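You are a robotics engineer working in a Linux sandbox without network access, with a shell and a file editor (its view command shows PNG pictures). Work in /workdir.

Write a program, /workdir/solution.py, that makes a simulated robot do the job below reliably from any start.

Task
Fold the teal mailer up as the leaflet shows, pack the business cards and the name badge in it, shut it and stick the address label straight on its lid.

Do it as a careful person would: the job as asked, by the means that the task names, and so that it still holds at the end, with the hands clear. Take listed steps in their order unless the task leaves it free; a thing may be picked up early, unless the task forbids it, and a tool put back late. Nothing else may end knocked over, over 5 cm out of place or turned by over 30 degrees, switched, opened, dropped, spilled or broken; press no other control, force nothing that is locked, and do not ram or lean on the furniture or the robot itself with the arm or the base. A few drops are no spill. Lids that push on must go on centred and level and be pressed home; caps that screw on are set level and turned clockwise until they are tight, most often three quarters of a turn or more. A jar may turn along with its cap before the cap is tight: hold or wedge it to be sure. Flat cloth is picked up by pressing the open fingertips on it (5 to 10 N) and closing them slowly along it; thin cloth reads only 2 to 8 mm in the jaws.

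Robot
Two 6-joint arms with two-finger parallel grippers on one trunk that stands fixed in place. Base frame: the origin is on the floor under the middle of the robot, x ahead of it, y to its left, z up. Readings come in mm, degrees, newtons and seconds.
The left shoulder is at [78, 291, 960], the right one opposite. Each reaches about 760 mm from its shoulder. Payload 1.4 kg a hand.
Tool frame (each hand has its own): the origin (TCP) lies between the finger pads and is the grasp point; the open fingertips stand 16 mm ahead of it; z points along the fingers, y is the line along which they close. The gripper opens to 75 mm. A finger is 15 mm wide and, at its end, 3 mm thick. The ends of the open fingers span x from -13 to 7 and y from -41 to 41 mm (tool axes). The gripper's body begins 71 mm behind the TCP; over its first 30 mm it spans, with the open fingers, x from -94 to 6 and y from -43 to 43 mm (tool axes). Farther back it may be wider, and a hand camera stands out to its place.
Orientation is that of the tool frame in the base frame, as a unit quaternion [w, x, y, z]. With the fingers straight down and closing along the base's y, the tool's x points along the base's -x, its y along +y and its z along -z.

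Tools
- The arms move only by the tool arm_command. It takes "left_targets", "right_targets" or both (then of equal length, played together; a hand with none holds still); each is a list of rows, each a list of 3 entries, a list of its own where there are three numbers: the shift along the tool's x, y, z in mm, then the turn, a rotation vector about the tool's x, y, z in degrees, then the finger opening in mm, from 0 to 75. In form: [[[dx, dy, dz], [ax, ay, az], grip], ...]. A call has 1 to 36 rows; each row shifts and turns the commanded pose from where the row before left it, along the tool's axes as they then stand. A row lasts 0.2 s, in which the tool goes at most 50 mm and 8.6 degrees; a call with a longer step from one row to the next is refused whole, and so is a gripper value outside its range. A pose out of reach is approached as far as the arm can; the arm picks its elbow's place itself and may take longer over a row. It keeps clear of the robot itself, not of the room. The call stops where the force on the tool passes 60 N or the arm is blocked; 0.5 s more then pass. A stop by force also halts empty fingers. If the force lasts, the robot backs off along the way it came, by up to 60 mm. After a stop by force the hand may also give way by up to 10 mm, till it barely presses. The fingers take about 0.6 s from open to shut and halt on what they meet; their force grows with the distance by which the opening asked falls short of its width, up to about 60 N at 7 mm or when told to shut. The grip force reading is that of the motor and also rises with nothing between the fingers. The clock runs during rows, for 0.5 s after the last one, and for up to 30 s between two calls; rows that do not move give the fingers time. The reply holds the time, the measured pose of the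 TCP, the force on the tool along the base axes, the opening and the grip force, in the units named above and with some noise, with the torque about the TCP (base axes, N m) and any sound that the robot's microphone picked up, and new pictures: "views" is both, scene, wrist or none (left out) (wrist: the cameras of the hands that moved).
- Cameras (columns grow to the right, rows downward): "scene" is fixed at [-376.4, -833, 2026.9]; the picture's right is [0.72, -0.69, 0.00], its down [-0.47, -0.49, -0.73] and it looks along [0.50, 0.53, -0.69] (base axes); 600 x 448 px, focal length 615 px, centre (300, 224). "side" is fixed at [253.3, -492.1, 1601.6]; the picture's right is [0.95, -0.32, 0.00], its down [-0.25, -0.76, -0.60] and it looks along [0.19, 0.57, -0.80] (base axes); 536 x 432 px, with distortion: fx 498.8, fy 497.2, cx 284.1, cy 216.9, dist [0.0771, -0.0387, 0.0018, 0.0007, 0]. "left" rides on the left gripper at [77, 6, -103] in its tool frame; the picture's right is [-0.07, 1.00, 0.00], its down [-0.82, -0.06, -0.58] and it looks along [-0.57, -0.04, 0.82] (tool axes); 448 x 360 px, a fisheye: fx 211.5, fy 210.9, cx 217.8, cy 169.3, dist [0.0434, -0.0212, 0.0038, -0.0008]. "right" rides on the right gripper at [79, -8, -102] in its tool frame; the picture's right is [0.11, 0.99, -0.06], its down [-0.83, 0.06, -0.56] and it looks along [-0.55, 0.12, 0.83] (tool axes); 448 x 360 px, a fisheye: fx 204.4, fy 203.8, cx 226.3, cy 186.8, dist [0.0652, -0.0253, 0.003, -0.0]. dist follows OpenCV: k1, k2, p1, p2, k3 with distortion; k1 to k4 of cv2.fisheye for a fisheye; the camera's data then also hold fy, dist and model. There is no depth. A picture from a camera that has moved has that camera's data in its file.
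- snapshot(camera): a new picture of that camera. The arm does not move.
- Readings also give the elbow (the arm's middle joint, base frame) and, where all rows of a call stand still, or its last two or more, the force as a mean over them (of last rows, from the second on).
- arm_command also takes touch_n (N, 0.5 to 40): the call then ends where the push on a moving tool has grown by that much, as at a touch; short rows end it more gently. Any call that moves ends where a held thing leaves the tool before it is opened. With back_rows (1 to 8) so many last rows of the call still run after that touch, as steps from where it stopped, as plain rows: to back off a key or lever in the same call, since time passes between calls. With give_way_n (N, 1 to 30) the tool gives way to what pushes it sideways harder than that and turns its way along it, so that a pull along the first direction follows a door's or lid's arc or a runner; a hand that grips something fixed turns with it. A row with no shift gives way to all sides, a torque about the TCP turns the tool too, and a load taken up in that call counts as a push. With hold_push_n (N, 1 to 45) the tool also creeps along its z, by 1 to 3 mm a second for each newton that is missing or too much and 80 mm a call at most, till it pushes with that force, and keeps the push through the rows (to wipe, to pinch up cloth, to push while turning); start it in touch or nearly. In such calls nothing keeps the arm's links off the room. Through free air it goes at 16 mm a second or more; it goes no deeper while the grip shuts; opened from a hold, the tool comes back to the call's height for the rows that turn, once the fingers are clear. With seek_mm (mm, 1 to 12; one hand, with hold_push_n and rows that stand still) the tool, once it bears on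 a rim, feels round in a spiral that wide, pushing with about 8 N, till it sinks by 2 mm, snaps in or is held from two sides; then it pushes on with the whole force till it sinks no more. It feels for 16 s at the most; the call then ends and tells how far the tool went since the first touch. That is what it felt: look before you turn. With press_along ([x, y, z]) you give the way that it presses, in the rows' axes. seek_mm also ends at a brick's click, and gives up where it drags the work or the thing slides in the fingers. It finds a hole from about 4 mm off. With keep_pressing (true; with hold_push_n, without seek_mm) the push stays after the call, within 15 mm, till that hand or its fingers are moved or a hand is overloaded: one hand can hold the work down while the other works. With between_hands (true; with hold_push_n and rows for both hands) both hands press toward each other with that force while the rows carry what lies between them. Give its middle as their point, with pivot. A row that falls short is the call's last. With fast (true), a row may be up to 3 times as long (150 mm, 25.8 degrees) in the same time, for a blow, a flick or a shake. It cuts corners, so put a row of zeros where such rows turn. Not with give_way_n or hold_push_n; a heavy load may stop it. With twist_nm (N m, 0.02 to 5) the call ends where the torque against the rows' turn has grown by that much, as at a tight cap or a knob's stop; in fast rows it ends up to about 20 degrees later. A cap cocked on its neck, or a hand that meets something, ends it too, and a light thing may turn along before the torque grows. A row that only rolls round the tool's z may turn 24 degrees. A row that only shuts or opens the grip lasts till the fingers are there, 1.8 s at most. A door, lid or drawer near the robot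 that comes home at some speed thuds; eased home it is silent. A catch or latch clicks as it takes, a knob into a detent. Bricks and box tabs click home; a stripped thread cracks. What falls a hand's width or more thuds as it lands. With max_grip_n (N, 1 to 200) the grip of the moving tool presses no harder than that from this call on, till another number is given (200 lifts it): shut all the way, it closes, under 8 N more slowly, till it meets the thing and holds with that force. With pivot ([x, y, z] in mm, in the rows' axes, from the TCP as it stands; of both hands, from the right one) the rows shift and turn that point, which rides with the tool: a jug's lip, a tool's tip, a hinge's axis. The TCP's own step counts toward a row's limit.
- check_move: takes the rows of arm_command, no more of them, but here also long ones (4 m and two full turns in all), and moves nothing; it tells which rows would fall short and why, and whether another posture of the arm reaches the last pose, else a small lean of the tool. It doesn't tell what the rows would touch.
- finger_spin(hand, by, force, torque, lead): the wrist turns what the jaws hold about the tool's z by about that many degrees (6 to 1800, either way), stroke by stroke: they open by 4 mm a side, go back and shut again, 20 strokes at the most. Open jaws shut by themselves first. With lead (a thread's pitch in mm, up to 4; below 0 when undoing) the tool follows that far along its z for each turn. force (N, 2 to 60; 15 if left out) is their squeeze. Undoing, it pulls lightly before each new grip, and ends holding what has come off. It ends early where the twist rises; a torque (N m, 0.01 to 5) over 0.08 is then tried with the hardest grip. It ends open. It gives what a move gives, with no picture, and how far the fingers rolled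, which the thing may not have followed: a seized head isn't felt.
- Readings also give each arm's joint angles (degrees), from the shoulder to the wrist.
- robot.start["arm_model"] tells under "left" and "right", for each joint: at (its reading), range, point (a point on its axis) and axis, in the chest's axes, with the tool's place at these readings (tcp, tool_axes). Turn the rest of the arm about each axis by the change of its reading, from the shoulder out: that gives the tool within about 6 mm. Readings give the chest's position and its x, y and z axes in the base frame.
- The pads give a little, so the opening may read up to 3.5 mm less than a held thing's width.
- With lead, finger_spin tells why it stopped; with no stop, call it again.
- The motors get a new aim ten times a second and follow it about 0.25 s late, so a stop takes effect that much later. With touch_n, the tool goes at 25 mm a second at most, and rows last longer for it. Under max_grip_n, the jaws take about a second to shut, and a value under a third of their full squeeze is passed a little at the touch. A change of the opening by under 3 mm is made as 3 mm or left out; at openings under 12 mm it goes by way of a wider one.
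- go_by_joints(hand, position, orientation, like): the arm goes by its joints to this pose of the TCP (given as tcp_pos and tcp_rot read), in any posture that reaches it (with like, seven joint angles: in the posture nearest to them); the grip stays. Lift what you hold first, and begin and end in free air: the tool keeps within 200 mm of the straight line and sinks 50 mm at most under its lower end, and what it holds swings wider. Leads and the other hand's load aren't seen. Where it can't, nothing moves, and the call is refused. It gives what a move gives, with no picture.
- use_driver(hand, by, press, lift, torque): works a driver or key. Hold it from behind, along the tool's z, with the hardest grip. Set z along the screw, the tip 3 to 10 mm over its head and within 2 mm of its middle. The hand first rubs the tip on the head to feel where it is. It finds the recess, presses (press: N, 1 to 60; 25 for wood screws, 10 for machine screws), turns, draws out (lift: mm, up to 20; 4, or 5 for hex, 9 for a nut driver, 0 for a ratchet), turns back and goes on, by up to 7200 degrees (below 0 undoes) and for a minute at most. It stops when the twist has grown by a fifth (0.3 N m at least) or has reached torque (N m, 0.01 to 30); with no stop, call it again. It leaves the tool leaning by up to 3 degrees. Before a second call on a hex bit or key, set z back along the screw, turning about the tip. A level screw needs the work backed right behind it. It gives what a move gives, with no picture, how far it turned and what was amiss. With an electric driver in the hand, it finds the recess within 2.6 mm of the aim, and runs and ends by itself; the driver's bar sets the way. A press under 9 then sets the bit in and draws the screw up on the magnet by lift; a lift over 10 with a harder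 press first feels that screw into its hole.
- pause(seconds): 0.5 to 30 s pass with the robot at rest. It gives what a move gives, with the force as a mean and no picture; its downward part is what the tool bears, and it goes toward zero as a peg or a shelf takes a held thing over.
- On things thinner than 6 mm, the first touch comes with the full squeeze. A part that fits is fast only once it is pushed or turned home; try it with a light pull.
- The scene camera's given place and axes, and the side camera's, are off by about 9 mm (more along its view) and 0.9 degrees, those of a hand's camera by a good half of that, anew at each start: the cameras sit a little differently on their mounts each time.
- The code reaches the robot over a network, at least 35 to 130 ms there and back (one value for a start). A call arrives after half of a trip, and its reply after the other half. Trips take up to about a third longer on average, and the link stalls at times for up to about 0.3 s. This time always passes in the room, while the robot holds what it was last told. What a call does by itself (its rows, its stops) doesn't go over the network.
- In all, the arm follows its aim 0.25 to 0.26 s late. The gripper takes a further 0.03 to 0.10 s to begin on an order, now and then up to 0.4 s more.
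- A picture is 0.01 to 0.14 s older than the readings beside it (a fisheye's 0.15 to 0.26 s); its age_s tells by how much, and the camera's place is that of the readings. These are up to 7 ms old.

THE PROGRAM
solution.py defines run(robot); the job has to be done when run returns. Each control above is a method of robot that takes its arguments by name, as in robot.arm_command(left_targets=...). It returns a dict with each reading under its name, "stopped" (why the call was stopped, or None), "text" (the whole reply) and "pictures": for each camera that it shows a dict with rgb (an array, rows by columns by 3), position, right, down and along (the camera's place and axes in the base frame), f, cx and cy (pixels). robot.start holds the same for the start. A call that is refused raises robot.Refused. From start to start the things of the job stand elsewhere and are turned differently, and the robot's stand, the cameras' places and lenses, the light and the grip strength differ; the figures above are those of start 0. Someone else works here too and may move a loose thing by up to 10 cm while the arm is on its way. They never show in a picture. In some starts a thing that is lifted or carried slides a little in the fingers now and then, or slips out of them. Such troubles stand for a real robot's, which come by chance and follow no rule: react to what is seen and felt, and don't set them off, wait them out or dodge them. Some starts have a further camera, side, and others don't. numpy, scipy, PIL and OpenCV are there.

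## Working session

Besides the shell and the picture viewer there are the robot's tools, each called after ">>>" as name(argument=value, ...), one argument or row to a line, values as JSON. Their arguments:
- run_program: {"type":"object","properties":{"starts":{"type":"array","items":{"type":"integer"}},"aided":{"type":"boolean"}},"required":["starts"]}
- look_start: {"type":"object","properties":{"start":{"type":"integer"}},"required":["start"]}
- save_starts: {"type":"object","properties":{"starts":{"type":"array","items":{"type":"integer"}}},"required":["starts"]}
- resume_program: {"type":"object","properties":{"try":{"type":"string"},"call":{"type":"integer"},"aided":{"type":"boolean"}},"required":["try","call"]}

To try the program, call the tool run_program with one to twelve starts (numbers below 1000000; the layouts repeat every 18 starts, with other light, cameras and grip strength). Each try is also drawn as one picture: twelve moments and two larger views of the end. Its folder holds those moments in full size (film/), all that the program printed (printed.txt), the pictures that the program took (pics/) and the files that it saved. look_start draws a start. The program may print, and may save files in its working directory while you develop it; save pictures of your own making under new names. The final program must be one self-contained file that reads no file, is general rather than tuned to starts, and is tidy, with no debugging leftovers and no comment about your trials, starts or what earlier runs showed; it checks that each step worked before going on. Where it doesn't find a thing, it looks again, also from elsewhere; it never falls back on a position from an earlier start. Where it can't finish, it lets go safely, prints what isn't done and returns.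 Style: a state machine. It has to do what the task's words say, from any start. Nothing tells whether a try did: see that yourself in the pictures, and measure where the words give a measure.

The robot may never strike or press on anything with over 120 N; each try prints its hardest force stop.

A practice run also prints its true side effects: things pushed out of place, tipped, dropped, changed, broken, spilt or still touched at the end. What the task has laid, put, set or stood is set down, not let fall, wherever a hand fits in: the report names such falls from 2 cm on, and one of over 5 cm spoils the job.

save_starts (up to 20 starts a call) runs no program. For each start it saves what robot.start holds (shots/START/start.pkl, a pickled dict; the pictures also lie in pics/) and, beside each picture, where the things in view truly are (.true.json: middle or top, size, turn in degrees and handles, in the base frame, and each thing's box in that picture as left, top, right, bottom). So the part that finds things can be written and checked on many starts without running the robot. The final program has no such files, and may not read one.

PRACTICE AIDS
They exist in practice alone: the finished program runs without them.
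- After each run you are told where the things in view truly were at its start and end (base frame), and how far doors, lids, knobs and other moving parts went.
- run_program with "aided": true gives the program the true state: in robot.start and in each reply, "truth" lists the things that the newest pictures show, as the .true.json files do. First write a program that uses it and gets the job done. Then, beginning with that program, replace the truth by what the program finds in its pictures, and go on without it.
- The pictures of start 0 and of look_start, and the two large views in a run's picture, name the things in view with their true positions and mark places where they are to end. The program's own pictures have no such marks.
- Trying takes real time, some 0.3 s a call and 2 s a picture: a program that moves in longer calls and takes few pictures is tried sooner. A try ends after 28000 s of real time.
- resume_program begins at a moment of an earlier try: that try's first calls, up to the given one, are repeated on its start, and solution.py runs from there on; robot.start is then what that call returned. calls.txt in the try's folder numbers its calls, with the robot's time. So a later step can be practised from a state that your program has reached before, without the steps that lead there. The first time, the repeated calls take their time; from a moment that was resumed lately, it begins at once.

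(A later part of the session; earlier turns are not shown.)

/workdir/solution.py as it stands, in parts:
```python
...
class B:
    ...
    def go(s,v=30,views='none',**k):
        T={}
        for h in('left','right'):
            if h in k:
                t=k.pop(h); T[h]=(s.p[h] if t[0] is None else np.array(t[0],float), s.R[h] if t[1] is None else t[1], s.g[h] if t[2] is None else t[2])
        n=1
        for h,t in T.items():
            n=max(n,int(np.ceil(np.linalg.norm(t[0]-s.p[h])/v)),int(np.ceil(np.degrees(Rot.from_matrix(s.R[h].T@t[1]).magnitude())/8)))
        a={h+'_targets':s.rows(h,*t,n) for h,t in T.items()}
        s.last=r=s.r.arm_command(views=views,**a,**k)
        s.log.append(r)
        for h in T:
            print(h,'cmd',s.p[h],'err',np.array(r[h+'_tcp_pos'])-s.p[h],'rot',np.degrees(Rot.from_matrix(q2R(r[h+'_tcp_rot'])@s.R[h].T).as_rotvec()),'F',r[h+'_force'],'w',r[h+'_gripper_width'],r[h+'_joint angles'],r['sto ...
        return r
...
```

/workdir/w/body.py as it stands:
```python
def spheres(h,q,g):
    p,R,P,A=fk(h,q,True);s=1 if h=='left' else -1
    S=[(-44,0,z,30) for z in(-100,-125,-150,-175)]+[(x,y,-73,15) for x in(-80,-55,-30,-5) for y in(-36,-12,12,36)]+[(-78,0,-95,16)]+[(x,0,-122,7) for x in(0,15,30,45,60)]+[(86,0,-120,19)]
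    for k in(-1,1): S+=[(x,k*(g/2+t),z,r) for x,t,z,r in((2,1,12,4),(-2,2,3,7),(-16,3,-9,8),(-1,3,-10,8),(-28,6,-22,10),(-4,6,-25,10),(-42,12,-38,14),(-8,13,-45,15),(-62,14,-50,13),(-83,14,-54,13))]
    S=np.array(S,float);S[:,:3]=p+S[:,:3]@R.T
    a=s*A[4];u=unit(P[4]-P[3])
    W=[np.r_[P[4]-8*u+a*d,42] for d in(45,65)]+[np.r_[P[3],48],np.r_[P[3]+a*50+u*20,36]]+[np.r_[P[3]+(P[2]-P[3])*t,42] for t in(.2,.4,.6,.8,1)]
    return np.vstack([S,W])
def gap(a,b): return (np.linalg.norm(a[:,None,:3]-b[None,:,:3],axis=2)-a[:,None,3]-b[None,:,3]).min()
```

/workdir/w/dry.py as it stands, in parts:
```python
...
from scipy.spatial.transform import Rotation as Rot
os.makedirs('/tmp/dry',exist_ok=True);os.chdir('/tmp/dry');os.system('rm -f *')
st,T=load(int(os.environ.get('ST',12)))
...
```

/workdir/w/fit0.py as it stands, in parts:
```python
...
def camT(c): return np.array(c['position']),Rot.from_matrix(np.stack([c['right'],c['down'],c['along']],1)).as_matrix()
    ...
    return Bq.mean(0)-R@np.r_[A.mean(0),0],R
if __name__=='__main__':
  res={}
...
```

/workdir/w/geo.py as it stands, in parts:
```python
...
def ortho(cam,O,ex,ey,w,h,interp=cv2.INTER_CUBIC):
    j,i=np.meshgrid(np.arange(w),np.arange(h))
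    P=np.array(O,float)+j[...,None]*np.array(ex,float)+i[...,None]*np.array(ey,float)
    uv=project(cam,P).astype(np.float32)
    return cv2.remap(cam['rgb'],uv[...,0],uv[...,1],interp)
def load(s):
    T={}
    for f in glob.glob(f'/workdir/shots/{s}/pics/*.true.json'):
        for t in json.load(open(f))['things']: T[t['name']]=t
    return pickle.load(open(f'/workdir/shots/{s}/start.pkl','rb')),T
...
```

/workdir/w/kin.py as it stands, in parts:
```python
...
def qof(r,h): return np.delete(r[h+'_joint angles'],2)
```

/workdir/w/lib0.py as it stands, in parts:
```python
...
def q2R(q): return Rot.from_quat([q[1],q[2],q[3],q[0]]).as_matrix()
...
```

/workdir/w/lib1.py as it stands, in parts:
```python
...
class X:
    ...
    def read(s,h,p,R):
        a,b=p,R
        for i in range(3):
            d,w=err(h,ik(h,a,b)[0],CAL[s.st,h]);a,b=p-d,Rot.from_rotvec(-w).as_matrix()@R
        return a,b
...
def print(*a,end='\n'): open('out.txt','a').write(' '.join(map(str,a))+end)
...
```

View /workdir/w/a.png

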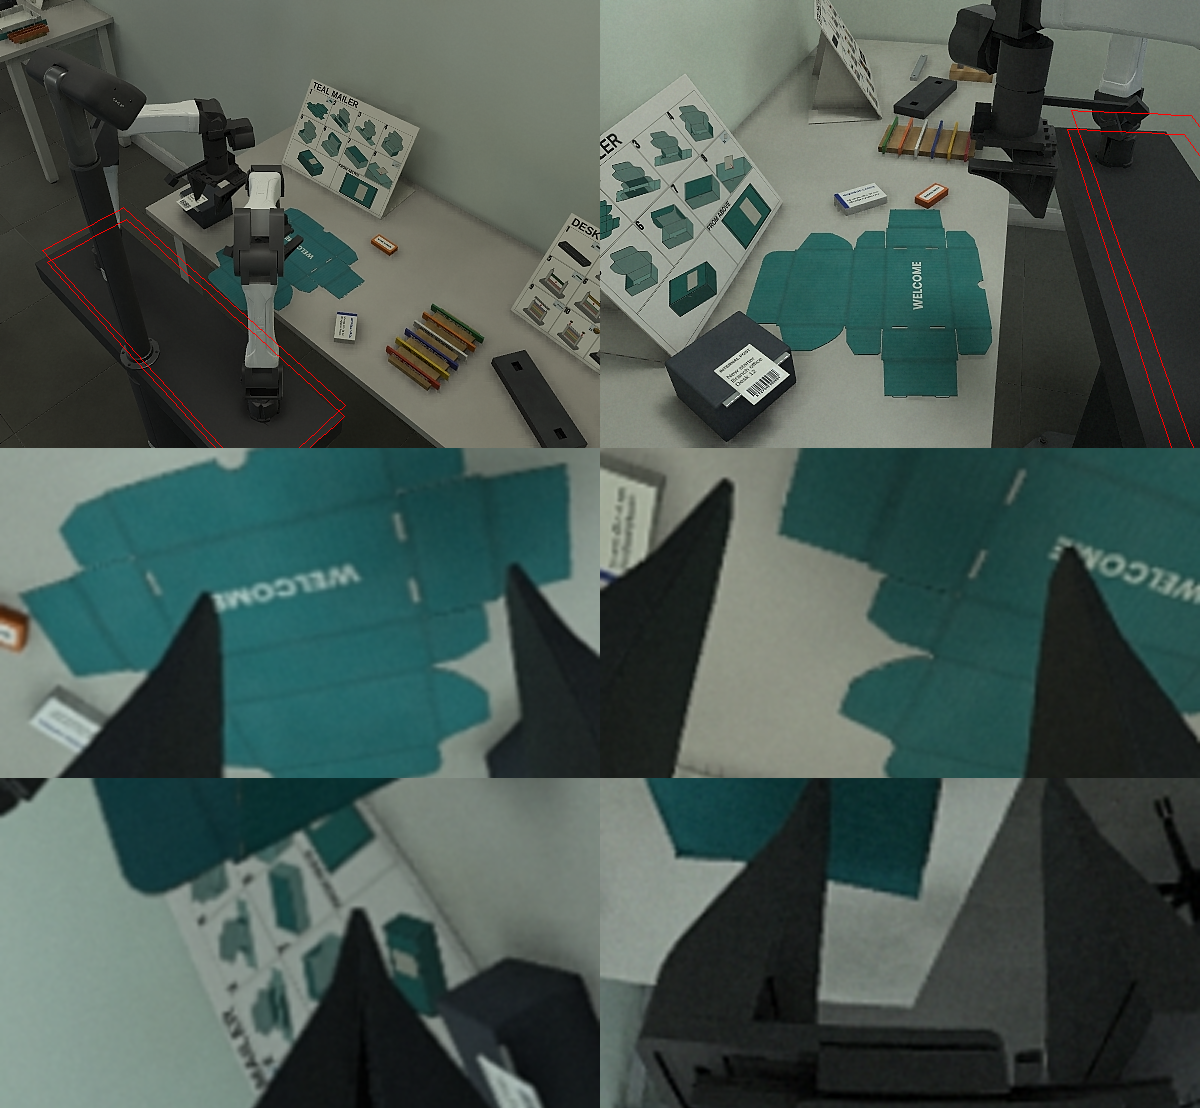

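```bash
cd /workdir/w; cat > t13.py <<'E'
from t5 import *
exec(open('body.py').read())
def rays(c,uv):
    K=np.array([[c['f'],0,c['cx']],[0,c['fy'],c['cy']],[0,0,1]]);d=cv2.fisheye.undistortPoints(np.array(uv,float)[None],K,np.array(c['dist']))[0];d=np.c_[d,np.ones(len(d))];return d/np.linalg.norm(d,axis=1)[:,None]@camT(c)[1].T
for s in (9,12,5):
    first,out=pickle.load(open(f'../runs/003_start{s}/log.pkl','rb'))
    k=[str([(t['centre'],t['yaw']) for t in o[4]['truth'] if t['name']=='teal mailer']) for o in out]
    for i in range(1,90):
        if k[i]!=k[i-1]: print(s,'moved at',i,[(lambda S:(S[:,2]-S[:,3]).min().round())(spheres(out[j][0],qof(out[j][4],out[j][0]),75)) for j in(i-1,i)],k[i])
    for hh in('left','right'):
        rs=[o[4] for o in out if o[0]==hh and o[4][hh+'_gripper_width']>70];r=rs[0];c=r['pictures'][hh]
        g=np.percentile([x['pictures'][hh]['rgb'][...,1] for x in rs],80,axis=0).astype(np.float32)
        p,R=np.array(r[hh+'_tcp_pos']),q2R(r[hh+'_tcp_rot'])
        im=ortho(dict(c,rgb=g),p+R@[5,-60,35],R[:,1]*.2,-R[:,2]*.2,600,300)
        globals().setdefault('ims',[]).append(np.clip(im*2,0,255).astype(np.uint8));im=ims[-1];im[95,::4]=255;im[::4,112]=255;im[::4,487]=255
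        print(np.mean([x[hh+'_gripper_width'] for x in rs]).round(2),R.T@(c['position']-p))
cv2.imwrite('a.png',np.vstack([np.hstack(ims[i:i+2]) for i in(0,2,4)]))
E
python3 t13.py; grep real ../runs/003*/printed.txt
```

```text
9 moved at 79 [np.float64(738.0), np.float64(847.0)] [([450.0, 95.0, 743.0], -91.0)]
74.92 [  81.78   10.99 -102.5 ]
74.94 [  84.72   -5.3  -105.29]
12 moved at 22 [np.float64(761.0), np.float64(780.0)] [([424.0, -14.0, 758.0], -86.0)]
74.87 [  82.43    1.55 -100.83]
74.93 [  81.15  -12.6  -102.96]
5 moved at 40 [np.float64(874.0), np.float64(757.0)] [([424.0, 33.0, 754.0], -95.0)]
74.85 [  79.08    4.18 -100.19]
74.81 [  79.45  -10.24 -105.3 ]
../runs/003_start12/printed.txt:real 183.97740149497986
../runs/003_start5/printed.txt:real 181.81620240211487
../runs/003_start9/printed.txt:real 175.83080434799194
```

View /workdir/w/a.png

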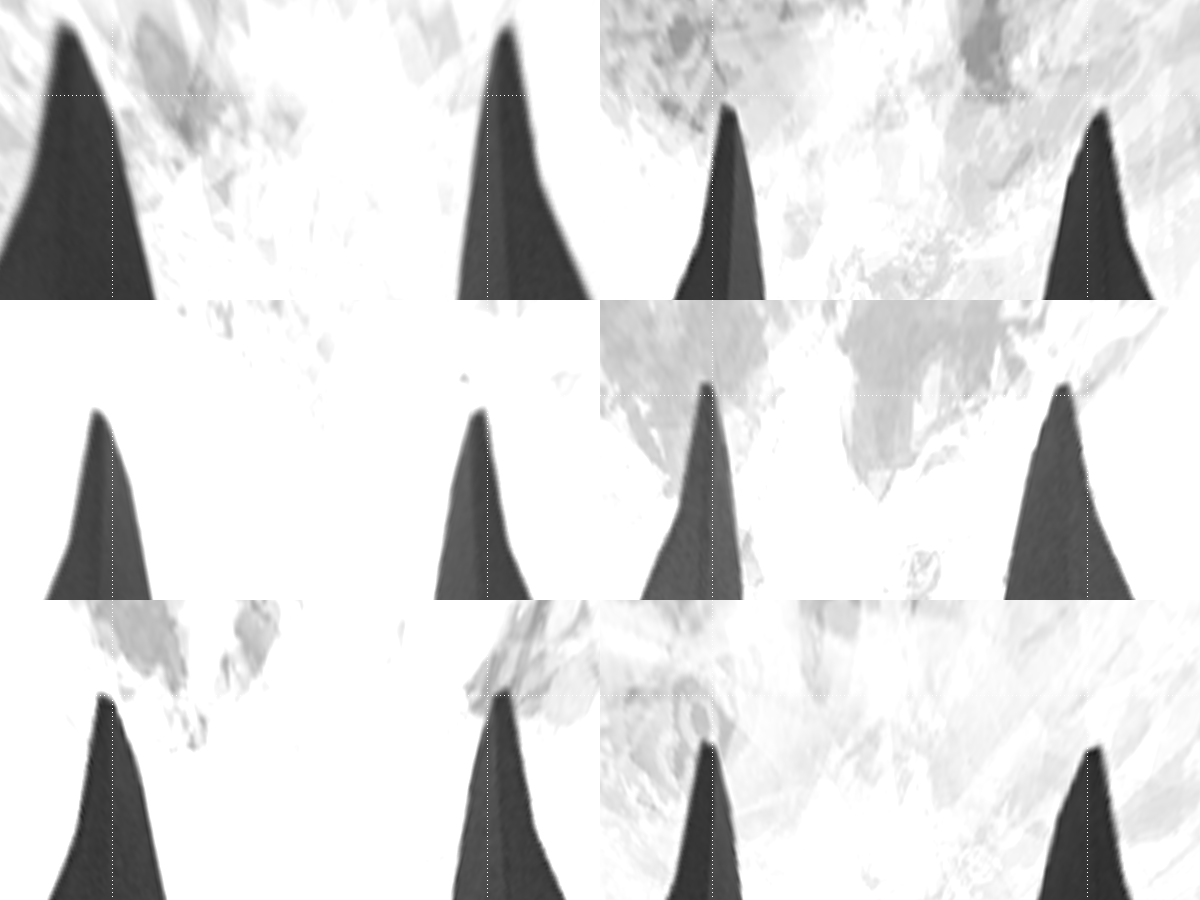

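```bash
cd /workdir; python3 - <<'E'
import pickle,glob,collections,sys
sys.path.insert(0,'w')
from geo import *
base=set(load(0)[0])|{'truth'};C={}
for f in glob.glob('runs/0[1-4]*/log.pkl'):
    try: L=pickle.load(open(f,'rb'))
    except: continue
    for e in L:
        r=e[0] if isinstance(e,tuple) else e
        if not isinstance(r,dict): continue
        for k in r:
            if k not in base: C[k]=str(r[k])[:200]
        if r.get('stopped'): C['STOP '+r['stopped'][:30]]=r['stopped'][:250]+f
for k,v in C.items(): print(repr(k[:150]),v)
P=np.array([[load(s)[0][h+'_tcp_pos'] for h in('left','right')] for s in range(18)]);print(P.min(0),P.max(0))
for s in range(18):
    st,T=load(s);o=[]
    for h in('left','right'):
        f=cv2.GaussianBlur(st['pictures'][h]['rgb'].astype(np.float32),(0,0),.7)+6;t=np.log(f[...,1:].min(-1)/f[...,0]);b=f[...,0]>np.percentile(f[...,0],85)
        o+=[np.median(f[b],0).astype(int),round(float(np.median(t[b])),2),np.percentile(t[cv2.erode(((t>.3)&(f[...,1]>35)).astype(np.uint8),np.ones((5,5)))>0],[5,50]).round(2)]
    print(s,*o)
E
```

```text
"left joints allow a turn about the tool's z of" [80.0, -160.0]
"right joints allow a turn about the tool's z of" [190.0, -50.0]
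'left hand out of reach, approached as far as the arm can' row 11 (row 11: joint 4 at its end (1 is at the shoulder); short by 4.0 mm and 4.0 degrees)
'left_mean force' [-0.95, 3.22, 10.26]
'right_mean force' [-0.5, 0.23, 2.68]
'stopped in row 4 (right hand)' the held thing left the tool; the commanded pose is now the measured one
'STOP stopped in row 4 (right hand):' stopped in row 4 (right hand): the held thing left the tool; the commanded pose is now the measured oneruns/039_start12/log.pkl
'the left forearm leant on something, up to 5 N' 
'the left forearm leant on something, up to 4 N' 
'heard' click, click
'right hand out of reach, approached as far as the arm can' row 5 (row 5: joint 4 at its end (1 is at the shoulder); short by 17.0 mm and 6.0 degrees)
'the right forearm leant on something, up to 7 N' 
[[ 256.1   -9.3  962.7]
 [ 186.2 -624.8  957.8]] [[ 313.9  447.5 1020.1]
 [ 339.   -42.8 1005.4]]
0 [158 154 154] -0.04 [0.59 0.66] [132 143 142] 0.06 [0.72 0.8 ]
1 [127 124 111] -0.14 [0.46 0.52] [149 142 130] -0.14 [0.49 0.55]
2 [141 135 115] -0.2 [0.42 0.48] [147 156 143] -0.03 [0.68 0.75]
3 [138 148 141] -0.0 [0.63 0.7 ] [142 141 131] -0.1 [0.58 0.66]
4 [140 144 133] -0.05 [0.58 0.65] [126 123 114] -0.1 [0.61 0.67]
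5 [143 144 135] -0.05 [0.55 0.62] [140 144 131] -0.07 [0.59 0.66]
6 [122 123 113] -0.07 [0.6  0.69] [116 130 112] -0.04 [0.6  0.68]
7 [129 133 116] -0.12 [0.59 0.67] [149 150 136] -0.1 [0.53 0.59]
8 [139 144 126] -0.11 [0.65 0.73] [142 140 132] -0.09 [0.62 0.68]
9 [146 151 131] -0.1 [0.55 0.62] [134 126 123] -0.09 [0.56 0.62]
10 [171 158 147] -0.15 [0.51 0.58] [156 143 142] -0.1 [0.54 0.62]
11 [166 160 167] -0.06 [0.53 0.59] [156 153 145] -0.08 [0.47 0.53]
12 [149 164 154] 0.02 [0.79 0.89] [158 170 159] 0.0 [0.71 0.79]
13 [156 146 145] -0.08 [0.51 0.56] [149 146 126] -0.17 [0.57 0.63]
14 [127 136 134] 0.05 [0.66 0.76] [130 127 121] -0.08 [0.57 0.64]
15 [167 163 155] -0.07 [0.59 0.67] [142 140 128] -0.11 [0.56 0.64]
16 [161 168 152] -0.05 [0.56 0.63] [161 167 155] -0.06 [0.55 0.61]
17 [157 150 134] -0.18 [0.33 0.37] [154 141 128] -0.19 [0.32 0.35]
```

```bash
mkdir -p /workdir/s && cd /workdir/s && cat > 10_head.py <<'E'
"""Folds the teal mailer, packs it, shuts it and labels it.

The job is a state machine (class Job, at the end of the file). Lengths are in mm, angles in
degrees, forces in N, and poses are 4x4 matrices. A hand's pose is that of its fingertips.
The mailer's frame lies in the middle of its floor: x to its right, y toward its lid, z up.
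"""
import itertools
from collections import Counter, namedtuple

import cv2
import numpy as np
from scipy import ndimage, optimize
from scipy.sparse import csgraph
from scipy.spatial.transform import Rotation

LEFT, RIGHT = 'left', 'right'
HANDS = (LEFT, RIGHT)
SIDE = {LEFT: -1, RIGHT: 1}
OTHER = {LEFT: RIGHT, RIGHT: LEFT}
X, Y, Z = 0, 1, 2
UP = np.array([0.0, 0.0, 1.0])
inv, norm = np.linalg.inv, np.linalg.norm


class Setback(Exception):
    """A step did not go as meant; the state machine clears the hands and looks again."""


# ------------------------------------------------------------------------------------ geometry

def sin(degrees):
    return np.sin(np.radians(degrees))


def cos(degrees):
    return np.cos(np.radians(degrees))


def atan(y, x):
    return np.degrees(np.arctan2(y, x))


def wrap(degrees, period=360):
    return (degrees + period / 2) % period - period / 2


def unit(v):
    return np.asarray(v, float) / (norm(v, axis=-1, keepdims=True) + 1e-12)


def turn(axis, degrees):
    pose = np.zeros(np.shape(degrees) + (4, 4)) + np.eye(4)
    i, j = (axis + 1) % 3, (axis + 2) % 3
    pose[..., i, i] = pose[..., j, j] = cos(degrees)
    pose[..., j, i] = sin(degrees)
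    pose[..., i, j] = -pose[..., j, i]
    return pose


def shift(x, y, z):
    pose = np.zeros(np.broadcast(x, y, z).shape + (4, 4)) + np.eye(4)
    pose[..., 0, 3], pose[..., 1, 3], pose[..., 2, 3] = x, y, z
    return pose


def spin(rotvec):
    pose = np.zeros(np.shape(rotvec)[:-1] + (4, 4)) + np.eye(4)
    pose[..., :3, :3] = Rotation.from_rotvec(np.radians(rotvec)).as_matrix()
    return pose


def rotvec_of(pose):
    return np.degrees(Rotation.from_matrix(pose[..., :3, :3]).as_rotvec())


def facing(z, x):
    """The orientation with this z axis and with its x axis as near to x as can be."""
    pose = np.eye(4)
    pose[:3, 2] = unit(z)
    pose[:3, 1] = unit(np.cross(z, x))
    pose[:3, 0] = np.cross(pose[:3, 1], pose[:3, 2])
    return pose


def place(pose):
    return pose[..., :3, 3]


def yaw_of(pose):
    return atan(pose[..., 1, 0], pose[..., 0, 0])


def carry(pose, points):
    """Points (n, 3) given in a pose's frame, in the frame that holds the pose."""
    return np.asarray(points, float) @ np.swapaxes(pose[..., :3, :3], -1, -2) + pose[..., None, :3, 3]


def nudge(pose, change):
    """A pose shifted by change[:3] and turned about its own origin by change[3:]."""
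    moved = spin(change[3:6]) @ pose
    moved[:3, 3] = place(pose) + change[:3]
    return moved


def blend(a, b, fractions):
    """Poses along the straight way from a to b."""
    fractions = np.asarray(fractions, float)[:, None]
    poses = a @ spin(fractions * rotvec_of(inv(a) @ b))
    poses[:, :3, 3] = place(a) + fractions * (place(b) - place(a))
    return poses


def apart(a, b):
    """Distance and angle between two poses."""
    return norm(place(a) - place(b)), norm(rotvec_of(inv(a) @ b))


def distance_to_block(points, pose, half_size):
    beyond = np.abs((points - place(pose)) @ pose[:3, :3]) - half_size
    return norm(np.maximum(beyond, 0), axis=-1) + np.minimum(beyond.max(-1), 0)


def along_edges(corners, step):
    """Points along a flat polygon's edges, and the outward normals there."""
    corners = np.c_[corners, np.zeros(len(corners))]
    ahead = np.roll(corners, -1, 0)
    sense = np.sign(np.cross(corners, ahead)[:, 2].sum())
    points, normals = [], []
    for a, b in zip(corners, ahead):
        count = max(1, int(norm(b - a) / step))
        points += [a + (b - a) * (k + 0.5) / count for k in range(count)]
        normals += [sense * np.cross(unit(b - a), UP)] * count
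    return np.array(points), np.array(normals)


E
cat > 20_arm.py <<'E'
# ------------------------------------------------------------------------------------ the arms

SHOULDER = {LEFT: np.array([60, 300, 959.9]), RIGHT: np.array([60, -300, 959.9])}
LINKS = np.array([20.0, 264.0, 252.24, 74.0])
ELBOW_BEND = 13.76
TIP_ASIDE, TIP_AHEAD, TIP_BEYOND_TCP = 44.0, 182.3, 16.0
JOINT_LOW = np.array([-148.0, -88, ELBOW_BEND + 4, -88, 2, -118])
JOINT_HIGH = np.array([173.0, 118, 175, 88, 178, 118])
JOINT_AXIS = (Z, Y, Y, Y, X, Z)
JOINT_STIFFNESS = np.radians([80.0, 80, 80, 10, 10, 10])      # N m for each degree of lag
JOINT_DRAG = np.array([0.13, 0.37, 0.25, 0.28, 0.26, 0.22])   # lag that friction causes
MASSES = ((1, 1.47, (0, 0, 132)), (2, 0.98, (0, 0, 126)), (3, 0.47, (-50, 0, 59)),
          (4, 0.4, (0, 0, 0)), (5, 0.75, (0, 0, 71)))         # link, kg, place on the link
WIDE_OPEN = 75.0

# The robot's shape, as spheres (x, y, z, radius) in the frames of its links, and as blocks.
FINGER_SPHERES = np.array([(2, 1, -4, 4), (-2, 2, -13, 7), (-16, 3, -25, 8), (-1, 3, -26, 8),
                           (-28, 6, -38, 10), (-4, 6, -41, 10), (-42, 12, -54, 14),
                           (-8, 13, -61, 15), (-62, 14, -66, 13), (-83, 14, -70, 13)], float)
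HAND_SPHERES = np.array([(-44, 0, z, 30) for z in (-116, -150, -185)]
                        + [(x, y, -89, 15) for x in (-80, -43, -6) for y in (-36, 0, 36)]
                        + [(-78, 0, -111, 16), (5, 0, -138, 9), (40, 0, -138, 9), (86, 0, -136, 20)], float)
LINK_SPHERES = {3: np.array([(-45, 0, 66, 42), (-65, 0, 66, 42), (0, 0, 0, 48), (-50, 0, 20, 36)], float),
                2: np.array([(0, 0, z, 42) for z in (0, 50, 100, 150, 200)], float)}
UPPER_ARM_SPHERES = np.array([(0, 0, z, 48) for z in (-30, 20, 80, 140, 200)], float)
TRUNK_BLOCKS = ((shift(25, 0, 868), (145, 445, 30)), (shift(0, 0, 600), (70, 70, 260)),
                (shift(-60, 0, 1300), (45, 45, 420)))

# An arm's errors: joint zeros, base shift, base tilt, link lengths, sag, play, camera mount.
ZEROS, BASE, TILT, STRETCH = slice(0, 6), slice(6, 9), slice(9, 11), slice(11, 15)
SAG, PLAY, MOUNT = slice(15, 19), slice(19, 21), slice(21, 27)
ERROR_MEAN = np.zeros(27)
ERROR_SPREAD = np.array([2] * 6 + [5] * 3 + [1] * 2 + [3] * 4 + [0.2, 0.2, 0.5, 1] + [0.2] * 2
                        + [5] * 3 + [0.5] * 3)


def link_frames(hand, joints, links=LINKS):
    """Frames of the six links and, last, of the fingertips: (..., 7, 4, 4)."""
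    q, s = np.moveaxis(np.asarray(joints, float), -1, 0), SIDE[hand]
    steps = (shift(*SHOULDER[hand]) @ turn(Z, s * q[0]), shift(links[0], 0, 0) @ turn(Y, q[1]),
             shift(0, 0, links[1]) @ turn(Y, q[2] - ELBOW_BEND),
             shift(0, 0, links[2]) @ turn(Y, q[3] + ELBOW_BEND),
             shift(0, 0, links[3]) @ turn(X, s * (q[4] - 90)), turn(Z, s * q[5]),
             shift(TIP_ASIDE, 0, TIP_AHEAD))
    return np.stack(list(itertools.accumulate(steps, np.matmul)), -3)


def tip_pose(hand, joints):
    return link_frames(hand, joints)[..., 6, :, :]


def joints_for(hand, pose):
    """Joint angles for a fingertip pose, and their margin to the limits (below 0: out of reach)."""
    wrist = place(pose @ shift(-TIP_ASIDE, 0, -TIP_AHEAD)) - SHOULDER[hand]
    heading = atan(wrist[..., 1], wrist[..., 0])
    local = turn(Z, -heading) @ pose
    pitch = atan(local[..., 0, 2], local[..., 2, 2]) % 360
    swing = -np.degrees(np.arcsin(np.clip(local[..., 1, 2], -1, 1)))
    roll = atan(local[..., 1, 0], local[..., 1, 1])
    out = np.hypot(wrist[..., 0], wrist[..., 1]) - LINKS[0] - LINKS[3] * sin(pitch)
    up = wrist[..., 2] - LINKS[3] * cos(pitch)
    span = np.hypot(out, up)
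    cosine = (span ** 2 - LINKS[1] ** 2 - LINKS[2] ** 2) / (2 * LINKS[1] * LINKS[2])
    elbow = np.degrees(np.arccos(np.clip(cosine, -1, 1)))
    lift = atan(out, up) - atan(LINKS[2] * sin(elbow), LINKS[1] + LINKS[2] * cos(elbow))
    s = SIDE[hand]
    joints = np.stack([s * heading, lift, elbow + ELBOW_BEND, pitch - lift - elbow - ELBOW_BEND,
                       90 + s * swing, s * roll], -1)
    margin = np.minimum(joints - JOINT_LOW, JOINT_HIGH - joints).min(-1)
    return joints, margin - np.maximum(span - LINKS[1] - LINKS[2], 0)


def joint_torques(hand, frames, point, force):
    """Torques (N m) about the joints' axes of a force that acts at a point."""
    s = SIDE[hand]
    axes = np.stack([frames[..., j, :3, axis] for j, axis in enumerate(JOINT_AXIS)], -2)
    moments = np.cross(point[..., None, :] - frames[..., :6, :3, 3], np.asarray(force)[..., None, :])
    return (axes * moments).sum(-1) * [s, 1, 1, 1, s, s] / 1000


def true_tip_pose(hand, joints, errors):
    """Where the fingertips really are when the motors read these angles."""
    frames = link_frames(hand, joints)
    load = sum(joint_torques(hand, frames, place(frames[..., link, :, :] @ shift(*at)), -9.81 * kg * UP)
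               * (np.arange(6) <= link) for link, kg, at in MASSES)
    bent = joints + errors[ZEROS]
    bent[..., 1:5] += errors[SAG] * load[..., 1:5]
    bent[..., 3:5] += errors[PLAY] * np.tanh(load[..., 3:5] / 0.1)
    base = shift(*SHOULDER[hand] + errors[BASE]) @ spin(np.r_[errors[TILT], 0]) @ shift(*-SHOULDER[hand])
    return base @ link_frames(hand, bent, LINKS + errors[STRETCH])[..., 6, :, :]


def body_spheres(hand, joints, grip, upper_arm=False):
    """Centres (..., n, 3) and radii (n) of the spheres that cover an arm, fingers first."""
    frames = link_frames(hand, joints)
    tip, half = frames[..., 6, :, :], np.asarray(grip) / 2
    parts = [(tip @ shift(0, half, 0), FINGER_SPHERES), (tip @ shift(0, -half, 0), FINGER_SPHERES * [1, -1, 1, 1]),
             (tip, HAND_SPHERES)] + [(frames[..., link, :, :], balls) for link, balls in LINK_SPHERES.items()]
    if upper_arm:
        parts.append((frames[..., 1, :, :], UPPER_ARM_SPHERES))
    return (np.concatenate([carry(frame, balls[:, :3]) for frame, balls in parts], -2),
            np.concatenate([balls[:, 3] for _, balls in parts]))


def sphere_gap(first, second):
    """The least gap between two sets of spheres."""
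    (a, a_radii), (b, b_radii) = first, second
    squares = (a * a).sum(-1)[..., None] + (b * b).sum(-1)[..., None, :] - 2 * a @ np.swapaxes(b, -1, -2)
    return (np.sqrt(np.maximum(squares, 0)) - a_radii[:, None] - b_radii).min((-1, -2))


E
cat > 30_mailer.py <<'E'
# ---------------------------------------------------------------------------------- the mailer

CARD = 2.2                                  # thickness
HALF_WIDTH, HALF_DEPTH, WALL = 100.6, 55.0, 57.8
LID_DEPTH, LID_HALF_WIDTH, FLAP = 107.9, 92.6, 51.8
BLANK_MIDDLE, BLANK_RADIUS = (0, 44, 0), 238.0      # the smallest circle round the flat blank
BLANK_BALANCE = (0, 58, 0)
Panel = namedtuple('Panel', 'name parent hinge axis corners')


def die_cut():
    """The panels as they lie in the flat blank, each after the one that it hangs on."""
    def both_halves(half):
        return half + [(-x, y) for x, y in half[::-1] if x]

    forward, backward = np.array([1, 0, 0]), np.array([-1, 0, 0])
    panels = [
        Panel('floor', None, (0, 0, 0), forward, both_halves([(100.6, -55), (100.6, 55)])),
        Panel('front', 'floor', (0, -55, 0), backward,
              both_halves([(98.4, -55), (98.4, -112.7), (10, -112.7), (7, -105.7), (0, -102.7)])),
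        Panel('back', 'floor', (0, 55, 0), forward, both_halves([(98.4, 55), (98.4, 112.8)])),
        Panel('lid', 'back', (0, 112.8, 0), forward, both_halves([(92.6, 112.8), (92.6, 220.7)])),
        Panel('flap', 'lid', (0, 220.7, 0), forward,
              both_halves([(87, 220.7), (87, 252), (85, 261), (78, 269), (68, 272.5)]))]
    ear = np.array([(98.4, 57.5), (146.7, 57.5), (146.7, 95.5), (122, 109.5), (98.4, 111.3)])
    wing = [(92.6, 115.5), (104, 118), (116, 126), (128, 140), (140, 158), (140, 198.5), (92.6, 216)]
    for side, s in SIDE.items():
        for name, parent, corners in (
                ('front ear', 'front', ear * [1, -1]), ('back ear', 'back', ear), ('wing', 'lid', wing),
                ('outer', 'floor', [(100.6, -55), (158.8, -55), (158.8, 55), (100.6, 55)]),
                ('top', side + ' outer', [(158.8, -53), (163.7, -53), (163.7, 53), (158.8, 53)]),
                ('inner', side + ' top', [(163.7, -52.7), (220.3, -49), (220.3, 49), (163.7, 52.7)])):
            corners = np.array(corners) * [s, 1]
            panels.append(Panel(f'{side} {name}', parent, (corners[0, 0], 0, 0), np.array([0, -s, 0]), corners))
    return panels


PANELS = die_cut()
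PANEL = {panel.name: index for index, panel in enumerate(PANELS)}
HINGES = np.array([panel.hinge for panel in PANELS], float)
HINGE_AXES = np.array([panel.axis for panel in PANELS], float)


def hangs_on(index):
    """The creases that move a panel."""
    parent = PANELS[index].parent
    return [index] + hangs_on(PANEL[parent]) if parent else []


MOVED_BY = np.array([[crease in hangs_on(index) for crease in PANEL.values()] for index in PANEL.values()])
EDGES = [along_edges(panel.corners, 4) for panel in PANELS]
EDGE_POINTS, EDGE_NORMALS = (np.vstack(part) for part in zip(*EDGES))
EDGE_PANEL = np.concatenate([[index] * len(points) for index, (points, _) in enumerate(EDGES)])


class Mailer:
    """The mailer's pose and the angle of each crease (0: flat)."""

    def __init__(self, pose, angles=None):
        self.pose = pose
        self.angles = np.zeros(len(PANELS)) if angles is None else angles
        folds = shift(*HINGES.T) @ spin(HINGE_AXES * self.angles[:, None]) @ shift(*-HINGES.T)
        frames = []
        for panel, fold in zip(PANELS, folds):
            frames.append(frames[PANEL[panel.parent]] @ fold if panel.parent else pose)
        self.frames = np.array(frames)

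    def __getitem__(self, name):
        return self.angles[PANEL[name]]

    def folded(self, changes):
        angles = self.angles.copy()
        for name, angle in changes.items():
            angles[PANEL[name]] = angle
        return Mailer(self.pose, angles)

    def moved(self, pose):
        return Mailer(pose, self.angles)

    def edges(self):
        """Points on all panels' edges, with the outward direction and the panel's normal."""
        frames = self.frames[EDGE_PANEL]
        points, outward = (np.einsum('nij,nj->ni', frames[:, :3, :3], v) for v in (EDGE_POINTS, EDGE_NORMALS))
        return points + place(frames), outward, frames[:, :3, 2]

    def blocks(self):
        blocks = []
        for panel, frame in zip(PANELS, self.frames):
            low, high = np.min(panel.corners, 0), np.max(panel.corners, 0)
            blocks.append((frame @ shift(*(low + high) / 2, 0), np.r_[(high - low) / 2, CARD / 2]))
        return blocks


E
cat > 40_vision.py <<'E'
# -------------------------------------------------------------------------------------- seeing

TEAL = 0.27             # least log ratio of green and blue to red in a teal pixel


def sample(image, pixels, outside=0):
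    """An image's values at pixel positions (..., 2)."""
    flat = np.asarray(pixels, np.float32).reshape(-1, 2)
    grid = np.vstack([flat, np.zeros((-len(flat) % 500, 2), np.float32)]).reshape(-1, 500, 2)
    values = cv2.remap(np.asarray(image, np.float32), grid, None, cv2.INTER_LINEAR, borderValue=outside)
    return values.reshape((-1,) + image.shape[2:])[:len(flat)].reshape(np.shape(pixels)[:-1] + image.shape[2:])


def disc(radius):
    return cv2.getStructuringElement(cv2.MORPH_ELLIPSE, (2 * radius + 1, 2 * radius + 1))


def white_of(rgb):
    """The colour that the bench top has in a picture."""
    smooth = cv2.GaussianBlur(rgb.astype(np.float32), (0, 0), 1) + 6
    return np.median(smooth[smooth[..., 0] > np.percentile(smooth[..., 0], 85)], 0)


class View:
    """A picture, scaled so that the bench top is about 1, and the camera that took it."""

    def __init__(self, picture, white):
        self.lens = {key: picture.get(key) for key in ('f', 'fy', 'cx', 'cy', 'dist', 'model')}
        self.pose = self.told_pose = shift(*picture['position']) @ facing(picture['along'], picture['right'])
        self.colour = (cv2.GaussianBlur(picture['rgb'].astype(np.float32), (0, 0), 0.6) + 6) / np.float32(white)
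        self.red = self.colour[..., 0].copy()
        self.tealness = np.log(self.colour[..., 1:].min(-1) / self.red)
        self.teal = self.tealness > TEAL
        self.not_teal = (self.tealness < 0.15) & (self.red > 0.45)

    def project(self, points, pose=None):
        pose, lens = self.pose if pose is None else pose, self.lens
        x, y, z = np.moveaxis((points - place(pose)) @ pose[:3, :3], -1, 0)
        radius = np.hypot(x, y) + 1e-9
        if lens['model'] == 'fisheye':
            angle = np.minimum(np.arctan2(radius, z), 1.5)
            scale = angle * np.polyval(list(lens['dist'])[::-1] + [1], angle ** 2) / radius
        else:
            scale = 1 / np.maximum(z, 1e-3)
        return np.stack([lens['f'] * x * scale + lens['cx'], (lens['fy'] or lens['f']) * y * scale + lens['cy']], -1)

    def evidence(self):
        """1 where the mailer is, -1 where it surely is not, 0 where something dark may hide it."""
        return self.teal.astype(np.float32) - self.not_teal

    def silhouette(self, mailer, pose=None):
        pixels = self.project(mailer.edges()[0], pose)
        mask = np.zeros(self.red.shape, np.uint8)
        for index in PANEL.values():
            cv2.fillPoly(mask, [np.int32(16 * pixels[EDGE_PANEL == index])], 1, shift=4)
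        return mask

    def across(self, points, along, outward, pose=None):
        """For points on edges: their pixels, the way across the edge, and pixels that way per mm."""
        pixels = self.project(points, pose)
        rates = np.stack([self.project(points + step, pose) - pixels for step in np.eye(3)], -1)
        normals = unit(np.einsum('nij,nj->ni', rates, along)[:, ::-1] * [1, -1])
        gains = np.einsum('ni,nij->nj', normals, rates)
        sense = np.sign((gains * outward).sum(1))[:, None]
        return pixels, normals * sense, gains * sense

    def outline_misses(self, mailer, reach, pose):
        """How far the teal outline lies from the model's: points, panels, gains and misses."""
        points, outward, faces = mailer.edges()
        points = points + faces * np.sign(((place(pose) - points) * faces).sum(1))[:, None] * CARD / 2
        pixels, normals, gains = self.across(points, np.cross(faces, outward), outward, pose)
        beyond = np.maximum(norm(gains, axis=1) * 3.5, 2.5)[:, None] * normals
        mask = self.silhouette(mailer, pose)
        free = np.flatnonzero(sample(mask, pixels + beyond, 1) + sample(mask, pixels + 1.8 * beyond, 1) < 0.3)
        steps = np.arange(-reach - 2, reach + 2.1, 0.5)
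        lines = pixels[:, None] + steps[:, None] * normals[:, None]
        teal, red = sample(self.tealness, lines)[free], sample(self.red, lines)[free]
        rise = red[:, 5:-3] - red[:, 3:-5]
        fitting = rise * (teal[:, :-8] > TEAL) * (teal[:, 8:] < 0.2) * (red[:, 8:] > np.maximum(1.6 * red[:, :-8], 0.38))
        found, misses = peaks(fitting, rise, steps[4:-4], 0.05)
        free = free[found]
        return points[free], EDGE_PANEL[free], gains[free], misses[found]


def peaks(scores, profiles, steps, least):
    """For each row: whether its best score is a real peak, and where it is, to a part of a step."""
    best, rows = scores.argmax(1), np.arange(len(scores))
    inner = best.clip(1, len(steps) - 2)
    a, b, c = (profiles[rows, inner + k] for k in (-1, 0, 1))
    part = np.clip(0.5 * (a - c) / np.minimum(a - 2 * b + c, -1e-5), -1, 1)
    return (scores[rows, best] > least) & (best == inner), steps[inner] + part * (steps[1] - steps[0])


def robust_step(gains, misses, state, spread, scale, noise):
    """One Gauss-Newton step that discounts misses far over scale; also gives the information."""
    step = np.zeros(len(state))
    for _ in range(4):
        weights = 1 / (1 + ((misses - gains @ step) / scale) ** 2) / noise ** 2
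        information = gains.T @ (gains * weights[:, None])
        step = np.linalg.solve(information + np.diag(spread ** -2.0),
                               gains.T @ (weights * misses) - state / spread ** 2)
    return step, information


Fit = namedtuple('Fit', 'mailer cameras information support')


def fit_mailer(guess, views, pose_spread, angle_spread, camera_spread, reaches, noise=1.0):
    """Fits the mailer's pose, its creases and the cameras' poses to its outline in the views."""
    own = 6 + len(PANELS)
    spread = np.maximum(np.r_[pose_spread, np.zeros(len(PANELS)) + angle_spread,
                              np.tile(camera_spread, len(views))], 1e-3)
    state = np.zeros(len(spread))
    mailer, cameras = guess, [view.pose for view in views]
    for reach in reaches:
        axes = np.einsum('nij,nj->ni', mailer.frames[:, :3, :3], HINGE_AXES)
        hinges = place(mailer.frames @ shift(*HINGES.T))
        rows, misses = [], []
        for k, (view, camera) in enumerate(zip(views, cameras)):
            points, panels, gains, miss = view.outline_misses(mailer, reach, camera)
            row = np.zeros((len(miss), len(state)))
            row[:, :6] = np.c_[gains, np.radians(np.cross(points - place(mailer.pose), gains))]
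            row[:, 6:own] = np.radians((np.cross(points[:, None] - hinges, gains[:, None]) * axes).sum(-1)) * MOVED_BY[panels]
            row[:, own + 6 * k:own + 6 * k + 6] = -np.c_[gains, np.radians(np.cross(points - place(camera), gains))]
            rows.append(row)
            misses.append(miss)
        rows, misses = np.vstack(rows), np.concatenate(misses)
        step, information = robust_step(rows, misses, state, spread, max(reach / 5, 0.5), noise * max(reach / 3, 1))
        state += step
        mailer = Mailer(nudge(guess.pose, state), guess.angles + state[6:own])
        cameras = [nudge(view.pose, state[own + 6 * k:]) for k, view in enumerate(views)]
    return Fit(mailer, cameras, information, int((np.abs(misses - rows @ step) < 1).sum()))


def find_blank(view, height):
    """The flat blank's rough pose on a level at this height, and the share of it that is seen."""
    cell, half = 6.0, 44
    xs, ys = np.arange(-60, 1000, cell), np.arange(-800, 800, cell)
    level = np.stack(np.meshgrid(xs, ys, height, indexing='ij'), -1)[:, :, 0]
    seen = sample(view.evidence(), view.project(level))
    best = (-1, None)
    for yaw in range(0, 360, 4):
        centred = turn(Z, yaw) @ inv(shift(*BLANK_MIDDLE))
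        shape = np.zeros((2 * half + 1, 2 * half + 1), np.float32)
        for panel in PANELS:
            corners = np.asarray(panel.corners) @ centred[:2, :2].T + centred[:2, 3]
            cv2.fillPoly(shape, [np.int32(16 * (corners[:, ::-1] / cell + half))], 1, shift=4)
        scores = cv2.matchTemplate(seen, 2 * shape - cv2.dilate(shape, disc(3)), cv2.TM_CCORR) / shape.sum()
        i, j = np.unravel_index(scores.argmax(), scores.shape)
        if scores[i, j] > best[0]:
            best = (scores[i, j], shift(xs[i + half], ys[j + half], height) @ centred)
    return best


Sighting = namedtuple('Sighting', 'camera information support')


def sight_blank(view, blank):
    """The camera's pose in the frame of the flat blank, which lies roughly at this pose."""
    fit = fit_mailer(Mailer(blank), [view], np.zeros(6), 0, [15] * 3 + [4] * 3, (16, 12, 8, 5, 3, 3))
    rotation = np.kron(np.eye(2), blank[:3, :3])
    return Sighting(inv(blank) @ fit.cameras[0], rotation.T @ fit.information[-6:, -6:] @ rotation, fit.support)


def fingertip_pixels(views, expected):
    """Where the open fingertips show in a hand's pictures: they stay dark in all of them."""
    green = np.percentile([view.colour[..., 1] for view in views], 85, axis=0)
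    right = unit(expected[1] - expected[0])
    down = np.array([-right[1], right[0]])
    offsets = np.arange(-30, 30, 0.2)
    tips = []
    for middle in expected:
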